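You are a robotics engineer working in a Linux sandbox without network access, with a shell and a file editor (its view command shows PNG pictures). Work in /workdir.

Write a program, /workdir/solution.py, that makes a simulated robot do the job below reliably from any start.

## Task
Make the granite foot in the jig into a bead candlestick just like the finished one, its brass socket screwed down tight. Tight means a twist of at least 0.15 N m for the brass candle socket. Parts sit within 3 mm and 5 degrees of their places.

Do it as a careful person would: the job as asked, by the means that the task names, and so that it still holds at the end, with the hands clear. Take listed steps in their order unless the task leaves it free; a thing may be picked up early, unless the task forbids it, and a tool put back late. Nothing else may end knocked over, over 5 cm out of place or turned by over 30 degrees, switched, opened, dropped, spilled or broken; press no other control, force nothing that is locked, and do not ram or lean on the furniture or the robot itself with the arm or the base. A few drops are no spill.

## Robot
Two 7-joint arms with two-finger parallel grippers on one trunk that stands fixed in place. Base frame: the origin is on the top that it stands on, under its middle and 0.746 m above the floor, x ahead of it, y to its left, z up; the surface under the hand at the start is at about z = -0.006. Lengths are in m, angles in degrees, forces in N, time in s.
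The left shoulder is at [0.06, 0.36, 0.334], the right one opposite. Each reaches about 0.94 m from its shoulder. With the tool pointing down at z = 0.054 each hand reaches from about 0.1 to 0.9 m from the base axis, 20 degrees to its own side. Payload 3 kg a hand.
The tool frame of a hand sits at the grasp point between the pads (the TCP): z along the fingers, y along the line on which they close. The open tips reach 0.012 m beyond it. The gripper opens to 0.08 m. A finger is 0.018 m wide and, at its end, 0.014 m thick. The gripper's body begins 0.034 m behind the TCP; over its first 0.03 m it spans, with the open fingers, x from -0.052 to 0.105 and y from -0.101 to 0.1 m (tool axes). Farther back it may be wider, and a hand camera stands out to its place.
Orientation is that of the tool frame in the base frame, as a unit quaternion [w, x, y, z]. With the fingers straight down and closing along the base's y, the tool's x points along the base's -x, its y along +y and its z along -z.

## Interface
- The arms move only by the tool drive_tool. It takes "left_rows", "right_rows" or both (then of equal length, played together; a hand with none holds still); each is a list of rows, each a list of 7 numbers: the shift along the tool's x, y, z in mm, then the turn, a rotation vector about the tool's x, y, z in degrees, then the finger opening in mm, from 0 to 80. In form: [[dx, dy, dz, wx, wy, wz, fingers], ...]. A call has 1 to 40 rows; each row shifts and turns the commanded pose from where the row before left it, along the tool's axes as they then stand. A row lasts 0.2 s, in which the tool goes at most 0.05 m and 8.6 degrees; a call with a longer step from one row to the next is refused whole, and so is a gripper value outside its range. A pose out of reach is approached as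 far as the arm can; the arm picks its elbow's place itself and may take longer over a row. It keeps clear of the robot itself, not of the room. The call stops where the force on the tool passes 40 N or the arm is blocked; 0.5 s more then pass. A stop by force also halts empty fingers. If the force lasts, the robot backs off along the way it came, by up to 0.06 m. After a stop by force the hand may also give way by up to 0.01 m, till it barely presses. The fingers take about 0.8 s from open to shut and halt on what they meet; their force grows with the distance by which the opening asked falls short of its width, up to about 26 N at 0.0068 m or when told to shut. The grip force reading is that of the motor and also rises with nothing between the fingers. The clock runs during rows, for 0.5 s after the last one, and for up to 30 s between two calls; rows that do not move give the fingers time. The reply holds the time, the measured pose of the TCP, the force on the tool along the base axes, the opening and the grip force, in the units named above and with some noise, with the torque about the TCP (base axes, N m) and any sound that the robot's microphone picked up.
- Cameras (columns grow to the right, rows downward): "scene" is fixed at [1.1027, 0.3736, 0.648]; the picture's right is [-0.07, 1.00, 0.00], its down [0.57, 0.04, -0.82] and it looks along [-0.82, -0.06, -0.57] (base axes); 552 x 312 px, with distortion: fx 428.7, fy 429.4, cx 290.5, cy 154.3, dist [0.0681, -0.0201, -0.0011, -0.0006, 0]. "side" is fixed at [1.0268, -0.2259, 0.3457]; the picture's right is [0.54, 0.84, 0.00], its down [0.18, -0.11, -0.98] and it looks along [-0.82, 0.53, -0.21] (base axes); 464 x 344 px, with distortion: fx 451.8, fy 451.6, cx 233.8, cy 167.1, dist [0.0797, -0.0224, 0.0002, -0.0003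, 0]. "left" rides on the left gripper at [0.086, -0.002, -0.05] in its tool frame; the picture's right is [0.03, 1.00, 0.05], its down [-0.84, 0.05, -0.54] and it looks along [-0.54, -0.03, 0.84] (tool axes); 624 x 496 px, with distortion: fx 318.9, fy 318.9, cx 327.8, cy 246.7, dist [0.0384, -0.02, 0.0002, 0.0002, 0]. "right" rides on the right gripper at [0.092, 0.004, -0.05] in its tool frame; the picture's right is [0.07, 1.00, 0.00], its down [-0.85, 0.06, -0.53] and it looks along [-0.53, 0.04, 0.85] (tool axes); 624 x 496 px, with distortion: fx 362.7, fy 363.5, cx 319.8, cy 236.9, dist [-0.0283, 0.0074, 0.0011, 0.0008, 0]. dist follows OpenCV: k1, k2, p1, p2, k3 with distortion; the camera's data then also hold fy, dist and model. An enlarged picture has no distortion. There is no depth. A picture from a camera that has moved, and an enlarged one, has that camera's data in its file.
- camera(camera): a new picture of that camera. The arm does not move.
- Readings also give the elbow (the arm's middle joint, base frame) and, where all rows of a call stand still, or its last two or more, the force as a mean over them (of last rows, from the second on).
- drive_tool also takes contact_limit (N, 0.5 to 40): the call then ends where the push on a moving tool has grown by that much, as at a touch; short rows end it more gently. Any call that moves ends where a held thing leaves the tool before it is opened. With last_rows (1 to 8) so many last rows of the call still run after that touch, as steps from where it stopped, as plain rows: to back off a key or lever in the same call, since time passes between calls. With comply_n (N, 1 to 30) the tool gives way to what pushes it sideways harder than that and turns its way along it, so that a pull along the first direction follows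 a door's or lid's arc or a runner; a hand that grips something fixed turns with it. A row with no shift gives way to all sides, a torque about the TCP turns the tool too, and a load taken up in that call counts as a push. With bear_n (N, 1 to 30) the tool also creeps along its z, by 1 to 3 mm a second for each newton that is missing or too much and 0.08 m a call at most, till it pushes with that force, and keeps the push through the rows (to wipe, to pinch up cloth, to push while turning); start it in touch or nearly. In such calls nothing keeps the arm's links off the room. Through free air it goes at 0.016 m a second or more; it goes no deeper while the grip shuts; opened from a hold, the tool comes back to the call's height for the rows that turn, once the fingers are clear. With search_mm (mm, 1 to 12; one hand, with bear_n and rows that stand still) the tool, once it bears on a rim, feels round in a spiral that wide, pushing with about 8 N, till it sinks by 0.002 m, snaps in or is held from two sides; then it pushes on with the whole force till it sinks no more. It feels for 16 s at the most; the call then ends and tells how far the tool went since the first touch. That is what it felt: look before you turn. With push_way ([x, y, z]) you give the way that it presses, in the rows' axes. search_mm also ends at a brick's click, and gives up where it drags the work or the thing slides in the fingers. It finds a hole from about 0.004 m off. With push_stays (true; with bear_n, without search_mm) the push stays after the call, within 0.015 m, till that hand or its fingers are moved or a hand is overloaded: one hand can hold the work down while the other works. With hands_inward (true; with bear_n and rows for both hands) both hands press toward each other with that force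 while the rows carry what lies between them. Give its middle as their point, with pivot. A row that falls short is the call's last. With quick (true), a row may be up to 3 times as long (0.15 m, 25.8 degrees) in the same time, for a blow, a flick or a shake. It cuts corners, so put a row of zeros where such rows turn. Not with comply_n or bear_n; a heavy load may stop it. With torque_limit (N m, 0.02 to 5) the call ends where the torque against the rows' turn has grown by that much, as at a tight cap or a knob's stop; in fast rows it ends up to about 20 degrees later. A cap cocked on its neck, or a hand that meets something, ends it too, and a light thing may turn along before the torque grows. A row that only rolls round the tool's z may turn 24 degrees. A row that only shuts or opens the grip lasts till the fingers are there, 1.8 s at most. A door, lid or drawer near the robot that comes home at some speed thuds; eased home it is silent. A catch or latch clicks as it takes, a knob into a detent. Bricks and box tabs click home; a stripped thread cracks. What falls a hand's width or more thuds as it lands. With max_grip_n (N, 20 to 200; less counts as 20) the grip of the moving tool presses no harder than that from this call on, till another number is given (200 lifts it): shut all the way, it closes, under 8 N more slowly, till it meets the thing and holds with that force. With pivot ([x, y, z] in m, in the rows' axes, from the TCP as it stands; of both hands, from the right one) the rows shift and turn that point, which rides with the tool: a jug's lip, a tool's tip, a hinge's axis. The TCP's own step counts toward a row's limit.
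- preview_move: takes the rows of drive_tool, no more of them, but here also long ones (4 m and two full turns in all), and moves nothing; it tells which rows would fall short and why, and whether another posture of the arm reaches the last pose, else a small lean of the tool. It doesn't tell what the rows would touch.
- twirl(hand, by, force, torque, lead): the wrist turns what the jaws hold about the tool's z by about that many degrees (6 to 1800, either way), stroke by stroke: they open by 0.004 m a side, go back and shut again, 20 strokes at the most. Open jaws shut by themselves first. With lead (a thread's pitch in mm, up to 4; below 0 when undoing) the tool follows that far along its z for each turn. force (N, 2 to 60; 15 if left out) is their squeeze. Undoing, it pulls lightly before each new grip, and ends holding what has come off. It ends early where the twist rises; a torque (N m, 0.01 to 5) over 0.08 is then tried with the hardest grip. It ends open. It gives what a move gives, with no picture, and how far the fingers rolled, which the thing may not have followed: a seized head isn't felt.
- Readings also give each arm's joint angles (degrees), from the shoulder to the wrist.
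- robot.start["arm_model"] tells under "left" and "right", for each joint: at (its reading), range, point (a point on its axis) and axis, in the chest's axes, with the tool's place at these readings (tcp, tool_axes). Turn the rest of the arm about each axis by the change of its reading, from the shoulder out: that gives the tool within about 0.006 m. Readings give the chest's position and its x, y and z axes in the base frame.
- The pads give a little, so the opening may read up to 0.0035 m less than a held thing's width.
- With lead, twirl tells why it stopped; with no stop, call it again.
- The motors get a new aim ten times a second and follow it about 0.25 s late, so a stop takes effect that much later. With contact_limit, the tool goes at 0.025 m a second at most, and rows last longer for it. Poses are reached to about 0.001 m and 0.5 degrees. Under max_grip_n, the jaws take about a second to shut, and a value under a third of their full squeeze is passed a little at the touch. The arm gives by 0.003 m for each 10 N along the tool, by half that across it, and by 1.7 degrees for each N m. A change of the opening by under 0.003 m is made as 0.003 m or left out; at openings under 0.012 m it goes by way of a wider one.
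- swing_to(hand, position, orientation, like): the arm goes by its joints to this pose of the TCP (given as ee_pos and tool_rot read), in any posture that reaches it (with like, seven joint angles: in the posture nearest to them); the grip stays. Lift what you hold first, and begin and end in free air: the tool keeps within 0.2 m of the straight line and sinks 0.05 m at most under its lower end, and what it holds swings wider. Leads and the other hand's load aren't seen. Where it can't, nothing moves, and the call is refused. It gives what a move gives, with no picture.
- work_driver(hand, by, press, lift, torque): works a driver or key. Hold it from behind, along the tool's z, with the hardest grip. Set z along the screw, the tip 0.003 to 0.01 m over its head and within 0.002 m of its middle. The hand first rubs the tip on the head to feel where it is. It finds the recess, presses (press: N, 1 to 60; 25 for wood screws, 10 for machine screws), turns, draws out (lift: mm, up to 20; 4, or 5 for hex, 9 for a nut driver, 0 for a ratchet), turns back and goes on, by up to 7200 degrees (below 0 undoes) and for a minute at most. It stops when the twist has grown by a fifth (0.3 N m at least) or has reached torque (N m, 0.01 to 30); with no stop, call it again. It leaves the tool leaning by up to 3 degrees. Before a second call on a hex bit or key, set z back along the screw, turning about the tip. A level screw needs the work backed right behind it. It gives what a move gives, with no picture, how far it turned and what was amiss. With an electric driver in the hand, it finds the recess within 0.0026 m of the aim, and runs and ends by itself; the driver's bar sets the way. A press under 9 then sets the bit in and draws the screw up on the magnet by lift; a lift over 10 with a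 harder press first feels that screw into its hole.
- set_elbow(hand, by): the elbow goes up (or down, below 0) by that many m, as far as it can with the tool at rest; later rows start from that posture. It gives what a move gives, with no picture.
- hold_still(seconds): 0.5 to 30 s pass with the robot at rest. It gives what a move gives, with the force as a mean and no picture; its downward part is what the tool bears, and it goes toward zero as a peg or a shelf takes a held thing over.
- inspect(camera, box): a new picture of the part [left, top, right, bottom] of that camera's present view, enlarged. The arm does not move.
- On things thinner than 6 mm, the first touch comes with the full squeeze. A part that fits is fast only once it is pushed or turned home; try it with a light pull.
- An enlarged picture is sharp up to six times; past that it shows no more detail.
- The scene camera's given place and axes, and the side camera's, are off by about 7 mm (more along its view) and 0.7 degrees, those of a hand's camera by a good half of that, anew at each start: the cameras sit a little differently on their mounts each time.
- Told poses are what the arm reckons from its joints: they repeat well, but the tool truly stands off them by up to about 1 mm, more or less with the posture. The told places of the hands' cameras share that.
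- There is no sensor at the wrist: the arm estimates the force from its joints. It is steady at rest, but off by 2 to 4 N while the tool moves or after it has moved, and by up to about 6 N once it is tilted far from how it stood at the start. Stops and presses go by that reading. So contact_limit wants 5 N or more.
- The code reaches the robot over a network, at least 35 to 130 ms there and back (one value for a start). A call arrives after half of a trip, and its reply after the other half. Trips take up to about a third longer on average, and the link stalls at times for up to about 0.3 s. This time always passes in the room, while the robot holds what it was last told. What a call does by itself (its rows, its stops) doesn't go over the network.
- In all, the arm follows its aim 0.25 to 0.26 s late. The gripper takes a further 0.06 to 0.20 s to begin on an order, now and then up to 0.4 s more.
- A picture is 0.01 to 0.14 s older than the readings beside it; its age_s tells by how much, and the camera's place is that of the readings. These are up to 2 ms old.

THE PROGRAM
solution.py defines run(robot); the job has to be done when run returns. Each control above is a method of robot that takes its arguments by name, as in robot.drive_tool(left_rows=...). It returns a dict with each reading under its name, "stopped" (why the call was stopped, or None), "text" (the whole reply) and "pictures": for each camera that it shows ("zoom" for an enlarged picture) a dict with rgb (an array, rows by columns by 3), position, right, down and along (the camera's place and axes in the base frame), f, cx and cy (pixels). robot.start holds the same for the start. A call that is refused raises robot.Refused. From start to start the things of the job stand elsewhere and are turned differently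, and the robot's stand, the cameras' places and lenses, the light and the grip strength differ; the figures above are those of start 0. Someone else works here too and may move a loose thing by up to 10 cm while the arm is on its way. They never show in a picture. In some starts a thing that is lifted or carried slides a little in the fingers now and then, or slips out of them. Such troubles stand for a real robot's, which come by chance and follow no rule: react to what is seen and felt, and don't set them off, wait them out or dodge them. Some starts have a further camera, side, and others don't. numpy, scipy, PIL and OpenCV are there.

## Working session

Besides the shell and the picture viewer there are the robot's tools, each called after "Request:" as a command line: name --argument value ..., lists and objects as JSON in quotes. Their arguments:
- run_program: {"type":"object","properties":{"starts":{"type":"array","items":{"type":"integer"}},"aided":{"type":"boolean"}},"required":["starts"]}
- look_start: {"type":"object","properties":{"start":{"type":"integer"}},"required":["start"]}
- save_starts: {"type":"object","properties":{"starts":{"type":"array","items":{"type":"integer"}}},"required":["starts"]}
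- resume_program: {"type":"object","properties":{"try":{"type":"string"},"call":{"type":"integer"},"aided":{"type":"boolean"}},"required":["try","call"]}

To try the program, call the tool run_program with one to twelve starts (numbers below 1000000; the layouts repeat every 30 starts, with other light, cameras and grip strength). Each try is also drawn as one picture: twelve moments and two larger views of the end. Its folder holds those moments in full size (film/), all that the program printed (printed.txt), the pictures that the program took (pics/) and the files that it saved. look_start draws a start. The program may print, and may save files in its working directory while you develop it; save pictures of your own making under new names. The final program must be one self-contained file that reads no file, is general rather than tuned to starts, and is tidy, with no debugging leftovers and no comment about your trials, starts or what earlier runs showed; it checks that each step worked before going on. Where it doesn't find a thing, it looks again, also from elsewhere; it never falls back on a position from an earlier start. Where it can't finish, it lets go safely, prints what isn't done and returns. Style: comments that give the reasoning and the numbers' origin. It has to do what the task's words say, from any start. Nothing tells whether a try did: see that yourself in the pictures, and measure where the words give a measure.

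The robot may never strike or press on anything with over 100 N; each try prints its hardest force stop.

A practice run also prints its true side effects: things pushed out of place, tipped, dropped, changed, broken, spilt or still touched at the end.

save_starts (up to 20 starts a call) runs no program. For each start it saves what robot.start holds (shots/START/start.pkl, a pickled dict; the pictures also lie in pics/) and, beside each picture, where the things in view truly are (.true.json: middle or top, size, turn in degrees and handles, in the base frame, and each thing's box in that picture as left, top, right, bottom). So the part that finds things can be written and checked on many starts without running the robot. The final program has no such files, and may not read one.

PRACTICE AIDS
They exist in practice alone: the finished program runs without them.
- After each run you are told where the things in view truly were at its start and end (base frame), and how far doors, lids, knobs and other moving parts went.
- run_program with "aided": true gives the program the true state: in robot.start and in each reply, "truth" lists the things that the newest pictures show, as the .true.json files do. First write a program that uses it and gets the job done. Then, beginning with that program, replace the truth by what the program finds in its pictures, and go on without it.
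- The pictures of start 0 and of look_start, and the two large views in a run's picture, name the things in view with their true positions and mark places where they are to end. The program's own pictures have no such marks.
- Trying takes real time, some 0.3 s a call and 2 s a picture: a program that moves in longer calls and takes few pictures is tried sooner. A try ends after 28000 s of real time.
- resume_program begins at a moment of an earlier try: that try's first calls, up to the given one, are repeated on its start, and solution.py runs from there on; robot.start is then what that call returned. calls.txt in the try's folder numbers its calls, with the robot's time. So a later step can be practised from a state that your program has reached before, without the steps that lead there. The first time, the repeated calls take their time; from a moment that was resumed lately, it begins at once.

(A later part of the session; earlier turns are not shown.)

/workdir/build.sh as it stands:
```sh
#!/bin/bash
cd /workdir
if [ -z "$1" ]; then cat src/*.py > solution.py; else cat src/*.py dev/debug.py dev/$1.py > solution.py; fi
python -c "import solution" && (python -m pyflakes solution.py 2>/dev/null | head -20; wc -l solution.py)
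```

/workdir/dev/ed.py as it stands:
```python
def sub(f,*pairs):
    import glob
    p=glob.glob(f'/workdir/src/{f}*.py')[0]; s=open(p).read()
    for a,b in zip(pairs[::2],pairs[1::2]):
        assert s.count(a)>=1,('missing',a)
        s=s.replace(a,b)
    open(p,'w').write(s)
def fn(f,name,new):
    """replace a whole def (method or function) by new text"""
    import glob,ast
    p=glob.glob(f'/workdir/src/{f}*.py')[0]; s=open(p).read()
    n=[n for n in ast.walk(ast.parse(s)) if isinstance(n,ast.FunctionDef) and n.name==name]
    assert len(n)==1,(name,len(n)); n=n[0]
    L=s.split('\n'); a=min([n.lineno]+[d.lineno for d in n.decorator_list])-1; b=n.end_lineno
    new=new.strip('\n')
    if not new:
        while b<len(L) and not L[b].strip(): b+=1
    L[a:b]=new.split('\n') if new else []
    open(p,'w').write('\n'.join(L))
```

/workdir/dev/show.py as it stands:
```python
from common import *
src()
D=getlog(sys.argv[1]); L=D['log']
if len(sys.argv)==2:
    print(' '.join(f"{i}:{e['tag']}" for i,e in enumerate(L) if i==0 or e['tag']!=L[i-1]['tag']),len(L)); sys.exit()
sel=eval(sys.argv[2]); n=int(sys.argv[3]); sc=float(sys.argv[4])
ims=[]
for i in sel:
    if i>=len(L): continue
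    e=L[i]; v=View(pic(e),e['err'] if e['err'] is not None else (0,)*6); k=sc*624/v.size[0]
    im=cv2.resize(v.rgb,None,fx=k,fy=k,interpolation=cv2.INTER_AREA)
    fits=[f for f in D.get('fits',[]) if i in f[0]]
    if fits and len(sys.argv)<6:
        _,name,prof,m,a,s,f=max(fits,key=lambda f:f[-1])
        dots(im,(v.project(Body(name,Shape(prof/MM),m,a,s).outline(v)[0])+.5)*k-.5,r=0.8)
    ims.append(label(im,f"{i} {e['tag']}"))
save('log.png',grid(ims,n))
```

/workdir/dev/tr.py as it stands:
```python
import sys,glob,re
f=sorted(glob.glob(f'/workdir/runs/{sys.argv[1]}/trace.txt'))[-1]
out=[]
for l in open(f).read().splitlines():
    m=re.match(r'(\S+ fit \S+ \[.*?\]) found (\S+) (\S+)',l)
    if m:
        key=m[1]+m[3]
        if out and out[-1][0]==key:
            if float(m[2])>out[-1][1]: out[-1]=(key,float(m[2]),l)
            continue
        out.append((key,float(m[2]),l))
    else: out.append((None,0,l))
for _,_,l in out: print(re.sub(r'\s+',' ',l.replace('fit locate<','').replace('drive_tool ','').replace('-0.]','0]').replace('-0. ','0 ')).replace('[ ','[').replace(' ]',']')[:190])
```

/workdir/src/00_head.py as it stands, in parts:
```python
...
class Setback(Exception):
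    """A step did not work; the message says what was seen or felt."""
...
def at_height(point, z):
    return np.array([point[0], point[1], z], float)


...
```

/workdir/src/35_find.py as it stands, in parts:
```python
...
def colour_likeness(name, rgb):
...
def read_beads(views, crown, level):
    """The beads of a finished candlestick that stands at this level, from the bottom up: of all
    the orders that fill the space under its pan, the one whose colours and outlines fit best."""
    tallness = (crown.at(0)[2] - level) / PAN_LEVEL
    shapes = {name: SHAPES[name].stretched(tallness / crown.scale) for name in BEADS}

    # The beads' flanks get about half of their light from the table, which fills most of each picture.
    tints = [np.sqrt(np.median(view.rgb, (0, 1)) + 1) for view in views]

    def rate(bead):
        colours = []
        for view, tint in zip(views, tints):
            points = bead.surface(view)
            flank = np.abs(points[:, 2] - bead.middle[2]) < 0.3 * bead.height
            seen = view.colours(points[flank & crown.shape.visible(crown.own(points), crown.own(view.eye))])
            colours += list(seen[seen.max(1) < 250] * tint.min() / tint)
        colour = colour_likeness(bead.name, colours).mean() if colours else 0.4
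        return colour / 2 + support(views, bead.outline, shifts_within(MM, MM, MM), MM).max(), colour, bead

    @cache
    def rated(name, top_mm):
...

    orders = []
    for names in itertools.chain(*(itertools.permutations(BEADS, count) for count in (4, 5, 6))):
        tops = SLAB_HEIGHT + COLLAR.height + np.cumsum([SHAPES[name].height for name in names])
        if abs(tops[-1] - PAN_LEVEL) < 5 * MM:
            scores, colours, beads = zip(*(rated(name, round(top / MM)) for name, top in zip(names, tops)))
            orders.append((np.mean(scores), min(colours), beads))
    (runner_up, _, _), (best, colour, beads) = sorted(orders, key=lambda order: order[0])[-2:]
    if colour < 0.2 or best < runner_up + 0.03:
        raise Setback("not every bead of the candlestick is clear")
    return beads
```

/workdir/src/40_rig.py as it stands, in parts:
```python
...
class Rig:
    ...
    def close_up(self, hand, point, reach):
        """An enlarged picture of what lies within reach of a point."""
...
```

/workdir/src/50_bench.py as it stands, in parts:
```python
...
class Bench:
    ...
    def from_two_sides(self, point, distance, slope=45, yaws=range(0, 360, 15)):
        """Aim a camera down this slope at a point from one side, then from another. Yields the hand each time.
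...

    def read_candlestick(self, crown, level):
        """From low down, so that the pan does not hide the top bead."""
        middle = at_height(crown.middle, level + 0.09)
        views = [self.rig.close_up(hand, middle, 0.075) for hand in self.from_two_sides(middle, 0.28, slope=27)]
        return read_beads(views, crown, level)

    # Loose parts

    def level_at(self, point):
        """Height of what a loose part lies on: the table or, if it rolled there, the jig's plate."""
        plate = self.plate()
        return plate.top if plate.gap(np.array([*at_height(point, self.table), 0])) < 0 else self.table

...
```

```bash
cd /workdir/dev && python tr.py 049_start100 2>/dev/null | grep -v "colour\|scan\|clutter\|fit_resting\|look down" | cut -c1-150
```

```text
322/18 went grip the socket part left cost 15.4 tilt 0 True [65. 29. 0. 118. 0 32. 28.] gap 9.8 
323/18 fingers<pick at [308.2 -175.6 81.7] w 55.0 g 0.1 F [1.1, -0.1, 1.7] 
328/19 feel<pick at [308.3 -175.1 15.3] w 55.0 g 0.0 F [-0.2, -0.8, 2.7] 
331/19 fingers<pick at [308.5 -175.1 15.3] w 34.2 g 21.4 F [-0.2, -1.0, 2.9] 
333/19 ## socket True held axis [-0.7 0.71 0.] width 43.3 0.0339
333/20 locate_held [19] found 0.19 socket at [302.9 -174.3 75.6] axis [0.95 0.1 0.29] s 1.024 err [1.9 2.7 -1.4]
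333/20 !! look_at_held<put_down the socket part is not seen clearly in the hand
343/20 went put the socket part down left cost 0.2 tilt 0 None [57. 18. -1. 139. 1. 23. 19.] gap 45.0 
346/20 feel<put_down at [330.2 -51.8 15.3] w 33.9 g 20.3 F [1.1, 0.1, 3.2] 
347/20 fingers<release at [330.2 -51.7 14.3] w 46.1 g 0.1 F [1.1, 0.0, 1.1] 
350/20 ## put socket at [329.2 -51.1 12.1] axis [0.99 0.14 0.] s 1.027 err [6.2 1.9 1.1]
352/25 !! go<pick could not get into place to grip the yellow part: no posture is clear
352/25 !! go<pick could not get into place to grip the yellow part: no posture is clear
352/25 ## failed yellow Setback('could not get into place to grip the yellow part: no posture is clear')
368/25 fingers at [247.5 -261.2 339.2] w 49.9 g 0.1 F [0.9, 1.3, 1.1] 
386/30 went grip the socket part left cost 13.9 tilt 24 True [58. 25. 4. 123. -18. 54. -20.] gap 30.7 
387/30 fingers<pick at [321.9 -56.7 79.5] w 55.0 g 0.0 F [0.6, 0.0, 0.5] 
392/31 feel<pick at [323.6 -55.2 15.2] w 55.0 g 0.1 F [0.6, -0.7, 0.1] 
393/31 fingers<pick at [323.6 -55.2 15.2] w 41.9 g 20.4 F [0.8, -0.7, -0.1] 
396/31 ## socket True held axis [0.12 0.95 -0.27] width 43.2 0.0419
396/32 locate_held [31] found 0.56 socket at [320.5 -53.1 75.3] axis [0.95 -0.1 0.29] s 1.027 err [-0.5 0.9 0.3]
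405/32 went put the socket part down left cost 0.1 tilt 24 None [58. 25. 4. 123. -18. 54. -20.] gap 31.0 
408/32 feel<put_down at [323.6 -56.3 14.8] w 41.6 g 19.3 F [-0.2, 0.5, 2.3] 
410/32 fingers<release at [323.6 -56.5 13.4] w 53.8 g 0.1 F [-0.4, 0.2, 0.9] 
412/32 ## put socket at [322.6 -53.6 10.7] axis [0.96 -0.1 0.28] s 1.027 err [0.6 0.4 -1.3]
429/37 went grip the socket part left cost 14.4 tilt 40 True [49. 35. 4. 107. 10. 76. 13.] gap 20.3 
430/37 fingers<pick at [324. -56.2 78.1] w 50.6 g 0.0 F [0.1, -0.9, -0.3] 
436/38 feel<pick at [325.3 -56.5 13.] w 50.6 g 0.0 F [-1.3, 0.7, 0.6] 
438/38 fingers<pick at [324.9 -56.6 13.5] w 29.1 g 17.2 F [-1.1, 0.9, 0.0] 
441/38 ## socket True held axis [-0.45 0.48 -0.76] width 38.4 0.0291
441/39 locate_held [38] found 0.21 socket at [323.4 -58. 77.4] axis [0.8 0.06 0.6] s 1.026 err [0.4 -2. -1.6]
441/39 !! look_at_held<put_down the socket part is not seen clearly in the hand
450/39 went put the socket part down left cost 0.1 tilt 40 None [49. 35. 4. 107. 10. 76. 13.] gap 19.8 
453/39 feel<put_down at [324.1 -56.4 13.] w 29.1 g 17.4 F [-0.7, -0.6, 0.6] 
454/39 fingers<release at [324.2 -56.5 12.9] w 41.3 g 0.0 F [-0.4, -0.5, 1.0] 
457/39 ## put socket at [320.8 -54.1 10.4] axis [0.95 -0.09 0.29] s 1.027 err [1.8 7.9 -1.6]
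474/44 went grip the socket part left cost 14.8 tilt 24 True [60. 27. 1. 120. -11. 56. -14.] gap 31.1 
475/44 fingers<pick at [318.6 -64.7 79.2] w 54.1 g 0.1 F [0.0, 0.2, 0.7] 
480/45 feel<pick at [318.3 -64.2 13.6] w 54.1 g 0.1 F [0.3, 0.2, 1.0] 
482/45 fingers<pick at [318.3 -64.1 13.4] w 28.8 g 17.4 F [0.3, -0.6, 0.2] 
485/45 ## socket True held axis [-0.48 0.68 -0.56] width 42.7 0.0288
485/46 locate_held [45] found 0.25 socket at [317.6 -67.4 85.3] axis [0.76 -0.55 0.34] s 1.028 err [-1.4 -0.4 6.3]
494/46 went put the socket part down left cost 0.9 tilt 24 None [58. 26. 2. 123. -12. 55. -14.] gap 31.7 
497/46 feel<put_down at [322.7 -50.1 13.4] w 28.8 g 17.4 F [0.6, 0.7, 2.5] stopped in row 14 (left hand): the force on the tool changed by as muc 
499/46 fingers<release at [322.7 -50. 13.3] w 40.6 g 0.1 F [0.5, 0.1, 2.0] 
501/46 ## put socket at [321.5 -53.9 17.8] axis [0.77 -0.55 0.34] s 1.028 err [-0.5 -0.9 6.8]
```

```bash
cd /workdir && ./build.sh full && cat > dev/sumup.py <<'E'
import sys,glob,os,re
for d in sorted(glob.glob(f'/workdir/runs/{sys.argv[1]}_start*'),key=lambda d:int(d.split('start')[1])):
    t=open(d+'/printed.txt').read().strip().replace('\n',' | ').replace('Setback: ','').replace('The candlestick is built and its socket is tight.','BUILT')
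    print(os.path.basename(d),t[:420])
E
```

```text
2283 solution.py
```

Request:
run_program --starts '[109,110,111,112,113,114,115,116,117,118,119,101]' --aided true

```text
start 109: the program ran to its end; ended at 822 s after 418 calls; force stops 0; side effects: none; picture: runs/050_start109/film.png
truly, at the start (base frame, m): teal clay bead middle [0.13, -0.202, 0.01], turned 19.0 degrees; cream clay bead middle [0.258, -0.457, 0.007], turned -118.0 degrees; red clay bead middle [0.355, -0.517, 0.011], turned 35.0 degrees; yellow clay bead middle [0.51, -0.311, 0.008], turned 32.0 degrees; blue clay bead middle [0.519, -0.118, 0.008], turned -47.0 degrees; enamel drip pan middle [0.417, -0.433, 0.002], turned 118.0 degrees; brass candle socket middle [0.286, -0.397, 0.011], turned -89.0 degrees; sample sign middle [0.313, -0.643, 0.016], turned 120.0 degrees; finished candlestick middle [0.136, -0.522, 0.083], turned 117.0 degrees; green clay bead middle [0.488, -0.374, 0.011], turned 91.0 degrees; granite foot middle [0.352, -0.299, 0.083], turned 133.0 degrees; purple clay bead middle [0.621, -0.526, 0.01], turned 142.0 degrees
truly, at the end (base frame, m): teal clay bead middle [0.352, -0.298, 0.044], turned -37.0 degrees; cream clay bead middle [0.352, -0.298, 0.067], turned -120.0 degrees; red clay bead middle [0.352, -0.299, 0.091], turned 72.0 degrees; yellow clay bead middle [0.352, -0.298, 0.116], turned -3.0 degrees; blue clay bead middle [0.352, -0.298, 0.138], turned 30.0 degrees; enamel drip pan middle [0.352, -0.298, 0.154], turned 123.0 degrees; brass candle socket middle [0.352, -0.298, 0.17], turned 53.0 degrees
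The blue part slipped out of the fingers.
The candlestick is built and its socket is tight.
real 1658 cpu 185 821/157

start 110: the program ran to its end; ended at 760 s after 394 calls; force stops 0; side effects: none; picture: runs/050_start110/film.png
truly, at the start (base frame, m): teal clay bead middle [0.368, 0.123, 0.004], turned 103.0 degrees; cream clay bead middle [0.328, -0.12, 0.001], turned -61.0 degrees; red clay bead middle [0.201, -0.162, 0.006], turned -37.0 degrees; yellow clay bead middle [0.403, 0.057, 0.002], turned 47.0 degrees; blue clay bead middle [0.282, 0.206, 0.002], turned 173.0 degrees; enamel drip pan middle [0.428, -0.033, -0.003], turned 124.0 degrees; brass candle socket middle [0.477, -0.154, 0.006], turned -135.0 degrees; finished candlestick middle [0.561, -0.022, 0.078], turned -90.0 degrees; sample sign middle [0.55, 0.154, 0.01], turned -26.0 degrees; purple clay bead middle [0.301, 0.29, 0.004], turned -64.0 degrees
truly, at the end (base frame, m): teal clay bead middle [0.281, -0.014, 0.039], turned 140.0 degrees; cream clay bead middle [0.281, -0.014, 0.061], turned -49.0 degrees; red clay bead middle [0.281, -0.014, 0.085], turned -44.0 degrees; yellow clay bead middle [0.281, -0.013, 0.11], turned 24.0 degrees; blue clay bead middle [0.281, -0.013, 0.131], turned 167.0 degrees; enamel drip pan middle [0.281, -0.013, 0.147], turned 99.0 degrees; brass candle socket middle [0.281, -0.013, 0.163], turned -175.0 degrees
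The teal part slipped out of the fingers.
The candlestick is built and its socket is tight.
real 1609 cpu 189 760/149

start 111: the program ran to its end; ended at 832 s after 420 calls; force stops 0; side effects: none; picture: runs/050_start111/film.png
truly, at the start (base frame, m): teal clay bead middle [0.039, -0.127, 0.003], turned 18.0 degrees; cream clay bead middle [0.247, 0.195, 0.001], turned -83.0 degrees; red clay bead middle [0.342, -0.126, 0.005], turned -85.0 degrees; yellow clay bead middle [0.095, -0.093, 0.002], turned 123.0 degrees; blue clay bead middle [0.402, 0.222, 0.002], turned -2.0 degrees; enamel drip pan middle [0.361, -0.005, -0.004], turned -153.0 degrees; brass candle socket middle [0.467, 0.003, 0.005], turned -167.0 degrees; sample sign middle [0.506, 0.178, 0.01], turned -92.0 degrees; finished candlestick middle [0.535, -0.059, 0.087], turned -87.0 degrees; granite foot middle [0.208, -0.042, 0.072], turned -94.0 degrees; swift leaflet middle [0.466, 0.595, 0.125], turned 164.0 degrees
truly, at the end (base frame, m): teal clay bead middle [0.208, -0.043, 0.036], turned 5.0 degrees; cream clay bead middle [0.208, -0.043, 0.057], turned -74.0 degrees; red clay bead middle [0.208, -0.042, 0.08], turned -97.0 degrees; yellow clay bead middle [0.208, -0.043, 0.103], turned 79.0 degrees; blue clay bead middle [0.207, -0.043, 0.124], turned -32.0 degrees; enamel drip pan middle [0.207, -0.043, 0.139], turned -161.0 degrees; brass candle socket middle [0.208, -0.042, 0.154], turned 154.0 degrees
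Setback: not every bead of the candlestick is clear.
Setback: not every bead of the candlestick is clear.
The candlestick is built and its socket is tight.
real 1696 cpu 206 831/157

start 112: the program ran to its end; ended at 786 s after 397 calls; force stops 0; side effects: none; picture: runs/050_start112/film.png
truly, at the start (base frame, m): teal clay bead middle [0.225, -0.312, 0.005], turned 44.0 degrees; cream clay bead middle [0.625, -0.45, 0.002], turned -138.0 degrees; red clay bead middle [0.468, -0.429, 0.007], turned -108.0 degrees; yellow clay bead middle [0.609, -0.332, 0.003], turned -2.0 degrees; blue clay bead middle [0.337, -0.096, 0.003], turned -135.0 degrees; enamel drip pan middle [0.383, -0.403, -0.002], turned 126.0 degrees; brass candle socket middle [0.264, -0.222, 0.006], turned -6.0 degrees; purple clay bead middle [0.529, -0.441, 0.005], turned 143.0 degrees; sample sign middle [0.357, -0.548, 0.012], turned 164.0 degrees; finished candlestick middle [0.231, -0.466, 0.085], turned 135.0 degrees; green clay bead middle [0.467, -0.347, 0.007], turned 147.0 degrees; granite foot middle [0.357, -0.251, 0.077], turned 138.0 degrees
truly, at the end (base frame, m): teal clay bead middle [0.358, -0.251, 0.039], turned 22.0 degrees; cream clay bead middle [0.358, -0.251, 0.061], turned -158.0 degrees; red clay bead middle [0.357, -0.251, 0.085], turned 35.0 degrees; yellow clay bead middle [0.357, -0.251, 0.109], turned -13.0 degrees; blue clay bead middle [0.357, -0.251, 0.13], turned -137.0 degrees; enamel drip pan middle [0.357, -0.251, 0.146], turned 137.0 degrees; brass candle socket middle [0.357, -0.251, 0.161], turned -78.0 degrees
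The candlestick is built and its socket is tight.
real 1697 cpu 168 786/142

start 113: the program ran to its end; ended at 804 s after 406 calls; force stops 0; side effects: none; picture: runs/050_start113/film.png
truly, at the start (base frame, m): teal clay bead middle [0.214, 0.178, 0.011], turned -159.0 degrees; cream clay bead middle [0.101, -0.146, 0.008], turned 88.0 degrees; red clay bead middle [0.404, 0.103, 0.012], turned -73.0 degrees; yellow clay bead middle [0.273, 0.215, 0.009], turned 103.0 degrees; blue clay bead middle [0.107, 0.093, 0.009], turned -158.0 degrees; enamel drip pan middle [0.252, -0.132, 0.003], turned 67.0 degrees; brass candle socket middle [0.258, 0.141, 0.012], turned -101.0 degrees; letter o block middle [0.506, 0.521, 0.008], turned 39.0 degrees; letter d block middle [0.478, 0.628, 0.008], turned 60.0 degrees; letter s block middle [0.557, 0.552, 0.012], turned -135.0 degrees; letter y block middle [0.564, 0.451, 0.009], turned 46.0 degrees; letter h block middle [0.632, 0.486, 0.009], turned 70.0 degrees; letter d block middle [0.616, 0.621, 0.008], turned -155.0 degrees; granite foot middle [0.198, 0.032, 0.089], turned 46.0 degrees; letter a block middle [0.694, 0.55, 0.01], turned 29.0 degrees
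truly, at the end (base frame, m): teal clay bead middle [0.199, 0.032, 0.047], turned 111.0 degrees; cream clay bead middle [0.199, 0.032, 0.072], turned 98.0 degrees; red clay bead middle [0.199, 0.032, 0.097], turned -99.0 degrees; yellow clay bead middle [0.198, 0.032, 0.124], turned 76.0 degrees; blue clay bead middle [0.199, 0.032, 0.147], turned 178.0 degrees; enamel drip pan middle [0.198, 0.032, 0.164], turned 64.0 degrees; brass candle socket middle [0.198, 0.032, 0.181], turned 150.0 degrees
Setback: the cream part is no longer where it was seen.
The candlestick is built and its socket is tight.
real 1656 cpu 196 803/145

start 114: the program ran to its end; ended at 773 s after 403 calls; force stops 0; side effects: none; picture: runs/050_start114/film.png
truly, at the start (base frame, m): teal clay bead middle [0.342, -0.072, 0.006], turned -115.0 degrees; cream clay bead middle [0.36, 0.12, 0.003], turned 43.0 degrees; red clay bead middle [0.251, -0.205, 0.008], turned -109.0 degrees; yellow clay bead middle [0.252, 0.07, 0.004], turned -24.0 degrees; blue clay bead middle [0.212, 0.139, 0.004], turned -56.0 degrees; enamel drip pan middle [0.418, 0.013, -0.001], turned -16.0 degrees; brass candle socket middle [0.335, -0.156, 0.008], turned -93.0 degrees; finished candlestick middle [0.463, -0.088, 0.081], turned -91.0 degrees; sample sign middle [0.447, 0.219, 0.014], turned -47.0 degrees; letter o block middle [0.304, -0.618, 0.012], turned 90.0 degrees
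truly, at the end (base frame, m): teal clay bead middle [0.216, -0.049, 0.042], turned -137.0 degrees; cream clay bead middle [0.216, -0.049, 0.065], turned 35.0 degrees; red clay bead middle [0.216, -0.05, 0.089], turned -114.0 degrees; yellow clay bead middle [0.215, -0.049, 0.115], turned -5.0 degrees; blue clay bead middle [0.216, -0.049, 0.137], turned -75.0 degrees; enamel drip pan middle [0.216, -0.049, 0.154], turned -14.0 degrees; brass candle socket middle [0.216, -0.049, 0.17], turned -124.0 degrees
Setback: the hand touched something on its way down to the teal part.
The candlestick is built and its socket is tight.
real 1602 cpu 191 773/149

start 115: the program ran to its end; ended at 883 s after 440 calls; force stops 0; side effects: none; picture: runs/050_start115/film.png
truly, at the start (base frame, m): teal clay bead middle [0.345, -0.012, 0.01], turned -130.0 degrees; cream clay bead middle [0.075, -0.202, 0.007], turned 3.0 degrees; red clay bead middle [0.272, 0.184, 0.012], turned 179.0 degrees; yellow clay bead middle [0.054, -0.064, 0.008], turned 119.0 degrees; blue clay bead middle [0.286, 0.114, 0.008], turned -159.0 degrees; enamel drip pan middle [0.269, -0.195, 0.002], turned -71.0 degrees; brass candle socket middle [0.164, -0.243, 0.012], turned 137.0 degrees; letter y block middle [0.564, 0.363, 0.007], turned 59.0 degrees; letter e block middle [0.628, 0.324, 0.007], turned 52.0 degrees; letter o block middle [0.523, 0.43, 0.007], turned 50.0 degrees; letter d block middle [0.704, 0.321, 0.008], turned 88.0 degrees; letter h block middle [0.63, 0.434, 0.007], turned 56.0 degrees; letter s block middle [0.571, 0.479, 0.009], turned 44.0 degrees; letter a block middle [0.687, 0.472, 0.008], turned 55.0 degrees; letter d block middle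 [0.531, 0.555, 0.008], turned 58.0 degrees
truly, at the end (base frame, m): teal clay bead middle [0.201, -0.034, 0.047], turned 165.0 degrees; cream clay bead middle [0.201, -0.034, 0.072], turned 7.0 degrees; red clay bead middle [0.201, -0.034, 0.098], turned 155.0 degrees; yellow clay bead middle [0.201, -0.034, 0.125], turned 115.0 degrees; blue clay bead middle [0.201, -0.034, 0.149], turned 177.0 degrees; enamel drip pan middle [0.201, -0.034, 0.166], turned -108.0 degrees; brass candle socket middle [0.201, -0.034, 0.183], turned 170.0 degrees
Setback: the teal part is no longer where it was seen.
The candlestick is built and its socket is tight.
real 1713 cpu 208 882/157

start 116: the program ran to its end; ended at 822 s after 402 calls; force stops 0; side effects: none; picture: runs/050_start116/film.png
truly, at the start (base frame, m): teal clay bead middle [0.126, -0.032, 0.003], turned -39.0 degrees; cream clay bead middle [0.343, -0.124, 0.0], turned -27.0 degrees; red clay bead middle [0.362, -0.196, 0.004], turned 113.0 degrees; yellow clay bead middle [0.3, 0.16, 0.001], turned 142.0 degrees; blue clay bead middle [0.339, 0.117, 0.001], turned 145.0 degrees; enamel drip pan middle [0.086, 0.107, -0.005], turned -152.0 degrees; brass candle socket middle [0.156, -0.117, 0.004], turned 60.0 degrees; sample sign middle [0.544, 0.224, 0.009], turned -45.0 degrees; finished candlestick middle [0.428, -0.009, 0.081], turned -97.0 degrees
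truly, at the end (base frame, m): teal clay bead middle [0.281, -0.007, 0.038], turned 27.0 degrees; cream clay bead middle [0.281, -0.007, 0.06], turned 23.0 degrees; red clay bead middle [0.282, -0.006, 0.084], turned 29.0 degrees; yellow clay bead middle [0.281, -0.007, 0.11], turned 112.0 degrees; blue clay bead middle [0.281, -0.006, 0.131], turned 149.0 degrees; enamel drip pan middle [0.281, -0.006, 0.148], turned -134.0 degrees; brass candle socket middle [0.281, -0.007, 0.164], turned 46.0 degrees
Setback: the fingers shut to 0 mm, which is not the yellow part's width.
The candlestick is built and its socket is tight.
real 1622 cpu 184 821/145

start 117: the program ran to its end; ended at 773 s after 397 calls; force stops 0; side effects: none; picture: runs/050_start117/film.png
truly, at the start (base frame, m): teal clay bead middle [0.448, -0.07, 0.012], turned -125.0 degrees; cream clay bead middle [0.106, -0.232, 0.009], turned -37.0 degrees; red clay bead middle [0.242, -0.252, 0.014], turned 179.0 degrees; yellow clay bead middle [0.19, -0.268, 0.01], turned -19.0 degrees; blue clay bead middle [0.557, -0.192, 0.01], turned 153.0 degrees; enamel drip pan middle [0.466, -0.374, 0.005], turned -162.0 degrees; brass candle socket middle [0.26, -0.105, 0.014], turned -28.0 degrees; sample sign middle [0.449, -0.522, 0.018], turned 113.0 degrees; finished candlestick middle [0.251, -0.433, 0.098], turned 161.0 degrees; green clay bead middle [0.484, -0.284, 0.014], turned 162.0 degrees; purple clay bead middle [0.629, -0.304, 0.012], turned 113.0 degrees; granite foot middle [0.358, -0.179, 0.083], turned 142.0 degrees
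truly, at the end (base frame, m): teal clay bead middle [0.358, -0.18, 0.046], turned -168.0 degrees; cream clay bead middle [0.358, -0.18, 0.068], turned -60.0 degrees; red clay bead middle [0.359, -0.179, 0.091], turned -144.0 degrees; yellow clay bead middle [0.359, -0.179, 0.115], turned -4.0 degrees; blue clay bead middle [0.359, -0.179, 0.137], turned 81.0 degrees; enamel drip pan middle [0.359, -0.179, 0.152], turned -154.0 degrees; brass candle socket middle [0.358, -0.179, 0.168], turned 47.0 degrees
The candlestick is built and its socket is tight.
real 1581 cpu 173 773/141

start 118: the program ran to its end; ended at 727 s after 372 calls; force stops 0; side effects: none; picture: runs/050_start118/film.png
truly, at the start (base frame, m): teal clay bead middle [0.662, -0.22, 0.003], turned -86.0 degrees; cream clay bead middle [0.23, -0.224, 0.0], turned 73.0 degrees; red clay bead middle [0.451, -0.103, 0.005], turned -113.0 degrees; yellow clay bead middle [0.344, -0.167, 0.001], turned -78.0 degrees; blue clay bead middle [0.279, -0.322, 0.001], turned 32.0 degrees; enamel drip pan middle [0.502, -0.42, -0.004], turned -151.0 degrees; brass candle socket middle [0.574, -0.064, 0.004], turned -148.0 degrees; finished candlestick middle [0.232, -0.439, 0.09], turned 151.0 degrees; sample sign middle [0.457, -0.624, 0.008], turned 139.0 degrees; green clay bead middle [0.583, -0.33, 0.005], turned 172.0 degrees; granite foot middle [0.424, -0.243, 0.075], turned 140.0 degrees; purple clay bead middle [0.639, -0.395, 0.003], turned 104.0 degrees
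truly, at the end (base frame, m): teal clay bead middle [0.424, -0.243, 0.037], turned -48.0 degrees; cream clay bead middle [0.424, -0.244, 0.059], turned 78.0 degrees; red clay bead middle [0.424, -0.244, 0.083], turned -118.0 degrees; yellow clay bead middle [0.424, -0.244, 0.108], turned -133.0 degrees; blue clay bead middle [0.424, -0.244, 0.129], turned 34.0 degrees; enamel drip pan middle [0.424, -0.244, 0.145], turned -120.0 degrees; brass candle socket middle [0.424, -0.244, 0.161], turned -132.0 degrees
The blue part slipped out of the fingers.
The candlestick is built and its socket is tight.
real 1521 cpu 172 726/143

start 119: the program ran to its end; ended at 119 s after 95 calls; force stops 0; side effects: none; picture: runs/050_start119/film.png
truly, at the start (base frame, m): teal clay bead middle [0.438, 0.063, 0.005], turned -47.0 degrees; cream clay bead middle [0.124, -0.002, 0.003], turned 90.0 degrees; red clay bead middle [0.154, 0.221, 0.007], turned 134.0 degrees; yellow clay bead middle [0.286, 0.191, 0.003], turned 72.0 degrees; blue clay bead middle [0.404, 0.023, 0.003], turned 75.0 degrees; enamel drip pan middle [0.338, -0.157, -0.002], turned 19.0 degrees; brass candle socket middle [0.143, -0.129, 0.007], turned 169.0 degrees; letter y block middle [0.674, 0.393, 0.004], turned 62.0 degrees; letter o block middle [0.593, 0.479, 0.005], turned 47.0 degrees; letter e block middle [0.752, 0.352, 0.004], turned 31.0 degrees; letter h block middle [0.695, 0.47, 0.004], turned 37.0 degrees; letter s block middle [0.64, 0.543, 0.008], turned -137.0 degrees; letter d block middle [0.788, 0.417, 0.004], turned 34.0 degrees; letter d block middle [0.695, 0.572, 0.004], turned -138.0 degrees; letter d block middle [0.59, 0.617, 0.004],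 turned 60.0 degrees; granite foot middle [0.251, 0.031, 0.077], turned 42.0 degrees
truly, at the end (base frame, m): teal clay bead middle [0.438, 0.063, 0.005], turned -47.0 degrees; cream clay bead middle [0.124, -0.002, 0.003], turned 90.0 degrees; red clay bead middle [0.154, 0.221, 0.007], turned 134.0 degrees; yellow clay bead middle [0.286, 0.191, 0.003], turned 72.0 degrees; blue clay bead middle [0.404, 0.023, 0.003], turned 75.0 degrees; enamel drip pan middle [0.338, -0.157, -0.002], turned 19.0 degrees; brass candle socket middle [0.143, -0.129, 0.007], turned 169.0 degrees
Setback: not every bead of the candlestick is clear.
Setback: not every bead of the candlestick is clear.
Setback: not every bead of the candlestick is clear.
Setback: not every bead of the candlestick is clear.
Stopped because not every bead of the candlestick is clear. Not done: beads, pan, socket and its tightening, final check.
real 215 cpu 27 119/54

start 101: the program ran to its end; ended at 1197 s after 605 calls; force stops 0; side effects: none; picture: runs/050_start101/film.png
truly, at the start (base frame, m): teal clay bead middle [0.089, -0.067, 0.006], turned 65.0 degrees; cream clay bead middle [0.061, 0.064, 0.003], turned -180.0 degrees; red clay bead middle [0.04, -0.088, 0.008], turned 62.0 degrees; yellow clay bead middle [0.361, -0.195, 0.004], turned -118.0 degrees; blue clay bead middle [0.215, 0.095, 0.004], turned 171.0 degrees; enamel drip pan middle [0.251, 0.234, -0.001], turned -153.0 degrees; brass candle socket middle [0.446, 0.039, 0.007], turned -125.0 degrees; finished candlestick middle [0.543, 0.061, 0.089], turned -79.0 degrees; sample sign middle [0.395, 0.247, 0.013], turned -61.0 degrees; green clay bead middle [0.183, 0.174, 0.008], turned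 -38.0 degrees
truly, at the end (base frame, m): teal clay bead middle [0.224, 0.001, 0.041], turned 77.0 degrees; cream clay bead middle [0.223, 0.001, 0.064], turned -149.0 degrees; red clay bead middle [0.224, 0.001, 0.089], turned 5.0 degrees; yellow clay bead middle [0.223, 0.001, 0.114], turned 136.0 degrees; blue clay bead middle [0.223, 0.001, 0.137], turned 138.0 degrees; enamel drip pan middle [0.223, 0.001, 0.153], turned 169.0 degrees; brass candle socket middle [0.223, 0.001, 0.169], turned 71.0 degrees
The teal part slipped out of the fingers.
Setback: the red part is no longer where it was seen.
Setback: could not get into place to grip the red part: there is no free way for the right arm.
Setback: the yellow part is no longer where it was seen.
Setback: the yellow part is no longer where it was seen.
Setback: the yellow part is no longer where it was seen.
The pan part slipped out of the fingers.
The candlestick is built and its socket is tight.
real 2264 cpu 440 1197/252
```

```bash
cd /workdir/dev && cat rb.py | head -40; python show.py 050_start119 | tail -c 200; python show.py 050_start111 | tr ' ' '\n' | grep read_c; python show.py 050_start119 "[44,45,46,47,48,49]" 3 0.6 x
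```

```text
from common import *
src()
np.set_printoptions(suppress=True,linewidth=200)
code=open('/workdir/src/35_find.py').read().replace("    if colour < ","    global DBG; DBG=(best,runner_up,beads,[rate(b)[:2] for b in beads],sorted(orders,key=lambda o:o[0])[-2][2])\n    if colour < "); exec(code)
for d in sorted(glob.glob('/workdir/runs/'+sys.argv[1])):
    try: D=getlog(d.split('/')[-1])
    except FileNotFoundError: continue
    L=D['log']; idx=[i for i,e in enumerate(L) if e['tag'].startswith('read_candlestick')]
    if not idx: continue
    import re; m=re.search(r'foot scale (\S+) table (\S+)',open(d+'/trace.txt').read()); sc,table=float(m[1]),float(m[2])
    for i in idx[::2]:
        if i+1 not in idx: continue
        vs=[view(L[i]),view(L[i+1])]
        if 'check_whole' in L[i]['tag']:
            f=[f for f in D['fits'] if f[1]=='thread'][-1]; level=table+PLATE_HEIGHT*sc
            crown=Body('c',CROWN,at_height(f[3],level+(PAN_LEVEL+CROWN.height/2)*sc),UP,sc)
        else:
            f=max((f for f in D['fits'] if f[1]=='sample'),key=lambda f:f[-1]); crown=Body('s',Shape(f[2]/MM),f[3],f[4],f[5]); level=table
        try: read_beads(vs,crown,level); ok='ok '
        except Setback: ok='BAD'
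        best,ru,beads,r,second=DBG
        b=beads[int(np.argmin([x[1] for x in r]))]
        c=np.vstack([v.colours(b.surface(v)) for v in vs]); hsv=cv2.cvtColor(np.float32(np.median(c,0)).reshape(1,1,3)/255,cv2.COLOR_RGB2HSV)[0,0]
        print(d[-11:],i,ok,'%.2f %.2f'%(best,ru),' '.join('%s%s %.2f/%.2f'%(b.name[:3],'-'*int(b.axis[2]<0),x[0]-x[1]/2,x[1]) for b,x in zip(beads,r)),''.join(b.name[0] for b in second),hsv.round(2))
a<__init__ 2:quarters<check_cameras 10:calibrate<check_cameras 16:quarters<check_cameras 24:calibrate<check_cameras 30:examine<find_candlesticks 38:measure_foot<persist 44:read_candlestick<persist 54
44:read_candlestick<persist
153:read_candlestick<check_whole
```

View /workdir/view/log.png

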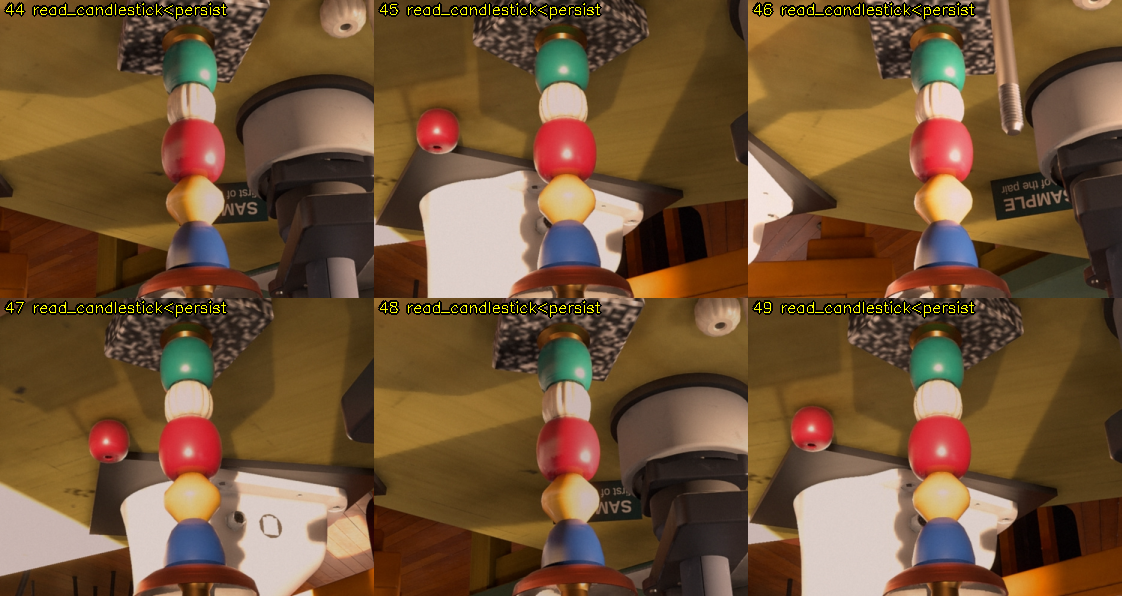

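```bash
cd /workdir/dev && export OMP_NUM_THREADS=1; (python rb.py "050_*" > o1.txt 2>&1 & python rb.py "044_*" > o2.txt 2>&1; wait); grep -h BAD o1.txt o2.txt | cut -c1-150; cat o1.txt o2.txt | awk '{print $4-$5}' | sort -n | head -8 | tr '\n' ' '; cat o1.txt o2.txt | wc -l
```

```text
50_start111 44 BAD 0.74 0.68 tea 0.35/0.75 cre 0.32/0.16 red 0.53/0.64 yel 0.57/0.28 blu 0.51/1.00 tcgyb [32.28  0.37  0.83]
50_start111 46 BAD 0.75 0.68 tea 0.34/0.76 cre 0.30/0.16 red 0.54/0.65 yel 0.61/0.28 blu 0.53/1.00 tcgyb [30.19  0.38  0.81]
50_start118 139 BAD 0.78 0.68 tea 0.31/1.00 cre 0.30/0.14 red 0.46/0.96 yel 0.59/0.44 blu 0.46/1.00 tcgyb [35.45  0.38  0.92]
50_start119 44 BAD 0.75 0.70 tea 0.35/0.96 cre 0.36/0.07 red 0.48/0.76 yel 0.55/0.13 blu 0.55/1.00 tyrcb [29.03  0.37  0.82]
50_start119 46 BAD 0.77 0.72 tea 0.38/0.97 cre 0.34/0.12 red 0.53/0.70 yel 0.60/0.12 blu 0.55/0.99 tyrcb [34.53  0.32  0.84]
50_start119 48 BAD 0.74 0.69 tea 0.35/0.96 cre 0.33/0.09 red 0.49/0.73 yel 0.56/0.13 blu 0.52/1.00 tyrcb [26.49  0.38  0.8 ]
50_start119 50 BAD 0.76 0.70 tea 0.34/0.96 cre 0.32/0.19 red 0.45/0.78 yel 0.57/0.24 blu 0.53/0.99 tyrcb [26.59  0.44  0.79]
50_start119 52 BAD 0.75 0.71 tea 0.36/0.97 cre 0.33/0.12 red 0.48/0.74 yel 0.56/0.12 blu 0.54/1.00 tyrcb [42.    0.48  0.82]
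44_start106 140 BAD 0.69 0.68 tea 0.29/0.93 cre 0.12/0.95 red 0.38/0.87 yel 0.14/0.68 blu 0.35/0.92 tcpyb [34.59  0.69  0.63]
0.01 0.04 0.04 0.05 0.05 0.05 0.06 0.06 52
```

```bash
cd /workdir/dev && cat > e.py <<'E'
from ed import *
sub('35','''    the orders that fill the space under its pan, the one whose colours and outlines fit best."""''',
'''    the orders that fill the space under its pan, the one whose colours and outlines fit best.
    Also returns whether that reading is beyond doubt."""''',
'''    # The beads' flanks get about half of their light from the table, which fills most of each picture.
    tints = [np.sqrt(np.median(view.rgb, (0, 1)) + 1) for view in views]

    def rate(bead):
        colours = []
        for view, tint in zip(views, tints):
''','''    # The beads' flanks get up to half of their light from the table, which fills most of each picture.
    table = np.mean([np.median(view.rgb, (0, 1)) + 1 for view in views], 0)
    gains = [(table.min() / table) ** share for share in (0, 0.25, 0.5)]

    def rate(bead):
        colours = []
        for view in views:
''','''            colours += list(seen[seen.max(1) < 250] * tint.min() / tint)
        colour = colour_likeness(bead.name, colours).mean() if colours else 0.4
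''','''            colours += list(seen[seen.max(1) < 250])
        colour = max(colour_likeness(bead.name, colours * gain).mean() for gain in gains) if colours else 0.4
''','''    if colour < 0.2 or best < runner_up + 0.03:
        raise Setback("not every bead of the candlestick is clear")
    return beads
''','''    return beads, colour > 0.2 and best > runner_up + 0.03
''')
fn('50','read_candlestick','''
    def read_candlestick(self, crown, level):
        """From low down, so that the pan does not hide the top bead. A doubtful reading has to come three times."""
        middle, readings = at_height(crown.middle, level + 0.09), []
        for _ in range(5):
            views = [self.rig.close_up(hand, middle, 0.075) for hand in self.from_two_sides(middle, 0.28, slope=27)]
            beads, clear = read_beads(views, crown, level)
            readings.append([(bead.name, bead.axis[2]) for bead in beads])
            if clear or readings.count(readings[-1]) == 3:
                return beads
        raise Setback("not every bead of the candlestick is clear")
''')
E
PYTHONPATH=. python e.py; python - <<'E'
s=open('rb.py').read()
s=s.replace('replace("    if colour < ",','replace("    return beads, colour",').replace('\\n    if colour < ")','\\n    return beads, colour")')
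s=s.replace("        try: read_beads(vs,crown,level); ok='ok '\n        except Setback: ok='BAD'\n","        ok='ok ' if read_beads(vs,crown,level)[1] else 'BAD'\n")
open('rb.py','w').write(s)
E
export OMP_NUM_THREADS=1; ( (python rb.py "050_*"; python rb.py "03[24]_*") > o1.txt 2>&1 & (python rb.py "044_*"; python rb.py "02[59]_*") > o2.txt 2>&1; wait); grep -h BAD o1.txt o2.txt | cut -c1-150; cat o1.txt o2.txt | awk '{print $4-$5}' | sort -n | head -8 | tr '\n' ' '; cat o1.txt o2.txt | awk '{print $6,$8,$10,$12,$14}' | sort | uniq -c; python show.py 044_start106 "[140,141]" 2 0.6 x
```

```text
032_start80 44 BAD 0.72 0.71 tea 0.20/0.99 cre 0.12/0.98 pur 0.46/0.01 yel 0.45/0.97 blu 0.39/1.00 tcryb [4.31 0.75 0.8 ]
034_start80 44 BAD 0.65 0.64 tea 0.18/0.96 cre 0.10/0.99 red 0.24/0.95 yel 0.26/0.50 blu 0.25/1.00 tcpyb [29.38  0.54  0.87]
44_start106 140 BAD 0.70 0.68 tea 0.29/0.94 cre 0.12/1.00 red 0.38/0.90 yel 0.14/0.72 blu 0.35/0.92 tcpyb [34.59  0.69  0.63]
0.01 0.01 0.02 0.04 0.06 0.07 0.07 0.07       1 tea cre pur yel blu
    143 tea cre red yel blu
```

```bash
cd /workdir/dev && python tr.py 050_start114 2>/dev/null | grep -v "colour\|scan\|clutter" | grep -B5 -A7 "touched" | cut -c1-190; echo; python tr.py 050_start116 2>/dev/null | grep -v "colour\|scan\|clutter" | grep -B6 -A3 "shut to" | cut -c1-170; echo;  python tr.py 050_start101 2>/dev/null | grep "!!\|went grip\|added\|<pick\|put \|yellow at" | awk -F/ '$1>330 && $1<760' | grep -v "found 0.[01]" | cut -c1-150 | head -60
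```

```text
110/67 fit_resting [66] found 0.50 cream at [332.1 -150.8 5.9] axis [1. -0.06 0.02] s 0.997 err [-27.9 -270.8 2.9]
136/67 went grip the teal part right cost 6.7 tilt 40 False [58. 27. 0. 122. -22. 67. -17.] gap 2.5 
139/67 fingers<pick at [341.5 -16.4 74.2] w 42.5 g 0.1 F [-2.7, -1.3, 0.7] 
139/68 fit_resting [67] found 0.74 teal at [341.1 -72.1 6.5] axis [0. -0.01 1.] s 1.000 err [-0.9 -0.1 0.5]
144/68 feel<pick at [340. -63.9 16.4] w 42.5 g 0.1 F [-0.8, 0.3, 0.1] stopped in row 17 (right hand): the force on the tool changed by as mu 
144/68 !! pick<add the hand touched something on its way down to the teal part
148/68 went look down right cost 0.4 tilt 33 30 [37. 3. 4. 112. 6. 98. 10.] gap 45.0 
148/73 fit_resting [72] found 0.05 teal at [347.2 -73.2 8.5] axis [0.44 0.9 0.04] s 1.001 err [11.2 -90.2 2.5]
148/74 fit_resting [73] found 0.79 teal at [336.2 17.9 6.5] axis [0 0. 1.] s 1.007 err [0.2 0.9 0.5]
169/74 went grip the teal part right cost 2.6 tilt 48 False [35. 41. 20. 102. -9. 87. 10.] gap 13.3 
170/74 fingers<pick at [338.9 21. 74.2] w 42.5 g 0.1 F [-1.1, 0.7, 0.0] 
170/75 fit_resting [74] found 0.73 teal at [335.8 17.8 6.5] axis [0. -0.01 1.] s 1.001 err [-0.2 0.8 0.5]
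174/75 feel<pick at [338.5 21.1 9.3] w 42.5 g 0.0 F [-1.1, 0.6, 1.7] 

325/96 went grip the yellow part left cost 1.6 tilt 24 False [44. 7. -6. 155. 12. 41. 7.] gap 15.0 
326/96 fingers<pick at [302.4 158.5 70.9] w 39.4 g 0.1 F [1.4, 1.5, 1.2] 
326/97 fit_resting [96] found 0.77 yellow at [299.3 160. 1.] axis [0. 0 1.] s 0.991 err [-0.7 0. 0.]
331/97 feel<pick at [301.2 159.2 6.4] w 39.4 g 0.0 F [-0.9, 2.2, 1.9] 
333/97 fingers<pick at [301.6 159.7 6.3] w 0.0 g 16.5 F [-1.3, 0.8, 1.4] 
335/97 fingers<pick at [301.6 159.9 6.2] w 39.0 g 0.0 F [-1.4, 0.7, 1.3] 
335/97 !! pick<add the fingers shut to 0 mm, which is not the yellow part's width
340/97 went look down left cost 0.4 tilt 33 330 [41. -7. -4. 124. 4. 96. 7.] gap 45.0 
340/102 fit_resting [101] found 0.04 yellow at [288.6 150. 3.9] axis [0.66 0.75 -0.02] s 0.986 err [37.6 -43. 2.9]
340/103 fit_resting [102] found 0.75 yellow at [251. 192.9 1.] axis [0 0 1.] s 0.994 err [0 -0.1 0.]

337/112 !! missed swing left [-2. 1. -2. 111. 14. 74. -65.] now [-22. 1. 18. 111. 14. 74. -65.]
344/112 went grip the red part left cost 1.7 tilt 40 False [77. 29. 8. 120. 16. 68. 19.] gap 13.9 
345/112 fingers<pick at [40.7 -91.9 74.6] w 44.4 g 0.0 F [0.2, -0.2, -1.2] 
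345/113 !! pick<add the red part is no longer where it was seen
348/120 fit_resting [119] found 0.41 yellow at [359.4 -194.3 4.9] axis [0.68 -0.02 0.74] s 0.998 err [-1.6 0.7 0.9]
348/121 !! find_way<travel there is no free way for the left arm
348/121 !! find_way<travel there is no free way for the left arm
348/121 !! find_way<travel there is no free way for the left arm
348/121 !! find_way<travel there is no free way for the left arm
390/121 !! find_way<travel there is no free way for the right arm
390/121 !! find_way<travel there is no free way for the left arm
390/121 !! find_way<travel there is no free way for the right arm
390/121 !! find_way<travel there is no free way for the right arm
390/121 !! go<pick could not get into place to grip the red part: there is no free way for the right arm
390/121 !! find_way<travel there is no free way for the left arm
390/121 !! find_way<travel there is no free way for the left arm
390/121 !! find_way<travel there is no free way for the left arm
390/121 !! find_way<travel there is no free way for the left arm
390/121 !! find_way<travel there is no free way for the left arm
390/121 !! find_way<travel there is no free way for the right arm
390/121 !! find_way<travel there is no free way for the right arm
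390/121 !! find_way<travel there is no free way for the right arm
390/121 !! go<pick could not get into place to grip the red part: there is no free way for the right arm
474/128 went grip the red part right cost 20.5 tilt 48 True [92. 2. 32. 170. -105. 46. -11.] gap 8.3 
475/128 fingers<pick at [-29.5 -83.2 76.4] w 45.7 g 0.0 F [-2.8, -2.3, 0.3] 
480/129 feel<pick at [-25.5 -75.8 10.9] w 45.7 g 0.1 F [-0.7, -1.7, 3.2] 
482/129 fingers<pick at [-25.5 -75.9 10.8] w 31.6 g 19.2 F [-0.8, -1.4, 3.5] 
484/130 !! find_way<travel there is no free way for the right arm
508/130 !! call<swing swing_to was refused: it found no way there; nothing moved
508/130 !! missed swing right [51. -24. -4. 153. -55. 15. -10.] now [64. -44. -7. 157. -104. -7. -28.]
516/130 went put the red part down right cost 2.1 tilt 48 None [23. 15. 4. 147. 48. 58. 19.] gap 34.0 
525/136 fit_resting [135] found 0.49 yellow at [451.6 47.2 6.7] axis [-0.82 0.56 -0.08] s 1.004 err [90.6 242.2 2.7]
525/137 fit_resting [136] found 0.53 yellow at [359.9 -195.6 3.8] axis [0.03 0.01 1.] s 1.011 err [-1.1 -0.6 -0.2]
547/137 went grip the red part right cost 2.1 tilt -24 False [25. 10. 20. 149. -26. 44. -194.] gap 33.2 
548/137 fingers<pick at [325.3 -121.1 78.2] w 43.3 g 0.1 F [-0.8, -1.1, 2.1] 
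553/138 feel<pick at [327. -120.8 13.1] w 43.3 g 0.1 F [0.2, 0.3, 2.3] 
554/138 fingers<pick at [327. -120.8 13.1] w 30.6 g 18.1 F [0.5, 0.3, 2.4] 
563/138 went put the red part on the rod right cost 2.0 tilt 73 60 [65. 46. -1. 81. 6. 125. 4.] gap 11.4 
583/142 == added red
586/148 fit_resting [147] found 0.44 yellow at [360. -197.2 3.8] axis [0.04 0.03 1.] s 1.009 err [-1. -2.2 -0.2]
593/159 fit_resting [158] found 0.43 yellow at [360.4 -197.4 3.8] axis [0.03 0.03 1.] s 1.012 err [-0.6 -2.4 -0.2]
593/161 fit_resting [160] found 0.20 yellow at [198. -16.9 15.7] axis [0.99 0.11 0.] s 1.001 err [-163. 178.1 11.7]
602/167 fit_resting [166] found 0.29 yellow at [450.6 43.4 6.7] axis [-0.82 0.57 0.07] s 0.990 err [89.6 238.4 2.7]
602/171 fit_resting [170] found 0.30 yellow at [499.1 -531.3 6.7] axis [1. 0.05 0] s 1.002 err [138.1 -336.3 2.7]
622/177 fit_resting [176] found 0.29 yellow at [451.6 43.2 4.9] axis [0.63 -0.42 0.65] s 1.018 err [90.6 238.2 0.9]
622/180 fit_resting [179] found 0.55 yellow at [362. -193.6 3.8] axis [0.01 0. 1.] s 1.007 err [1. 1.4 -0.2]
639/185 fit_resting [184] found 0.57 yellow at [359.9 -195.7 3.8] axis [0.01 0.01 1.] s 1.011 err [-1.1 -0.7 -0.2]
639/186 fit_resting [185] found 0.55 yellow at [359.9 -195.7 3.8] axis [0.02 0.01 1.] s 1.012 err [-1.1 -0.7 -0.2]
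654/186 went grip the yellow part right cost 1.0 tilt 28 False [31. 12. -1. 147. -2. 49. -2.] gap 45.0 
655/186 fingers<pick at [359.4 -196.1 74.2] w 39.6 g 0.1 F [-0.9, 1.2, 2.1] 
655/187 fit_resting [186] found 0.57 yellow at [360.8 -194.7 3.8] axis [0.01 0.01 1.] s 1.010 err [-0.2 0.3 -0.2]
655/187 !! pick<add the yellow part is no longer where it was seen
659/192 fit_resting [191] found 0.49 yellow at [359.7 -195.8 3.8] axis [0.02 0.02 1.] s 1.015 err [-1.3 -0.8 -0.2]
673/192 went grip the yellow part right cost 1.0 tilt 28 False [60. 14. -29. 146. 8. 50. -8.] gap 45.0 
674/192 fingers<pick at [363.4 -193.6 74.1] w 39.6 g 0.1 F [-0.9, 0.2, 1.5] 
674/193 fit_resting [192] found 0.51 yellow at [360.9 -194.9 3.8] axis [0.02 0.01 1.] s 1.012 err [-0.1 0.1 -0.2]
674/193 !! pick<add the yellow part is no longer where it was seen
677/198 fit_resting [197] found 0.53 yellow at [359.7 -195.7 3.8] axis [0.02 0.02 1.] s 1.013 err [-1.3 -0.7 -0.2]
692/198 went grip the yellow part right cost 1.5 tilt 36 False [4. 17. 28. 143. -23. 59. -2.] gap 45.0 
693/198 fingers<pick at [358.4 -197.6 74.6] w 39.6 g 0.0 F [-0.8, -1.1, 1.7] 
```

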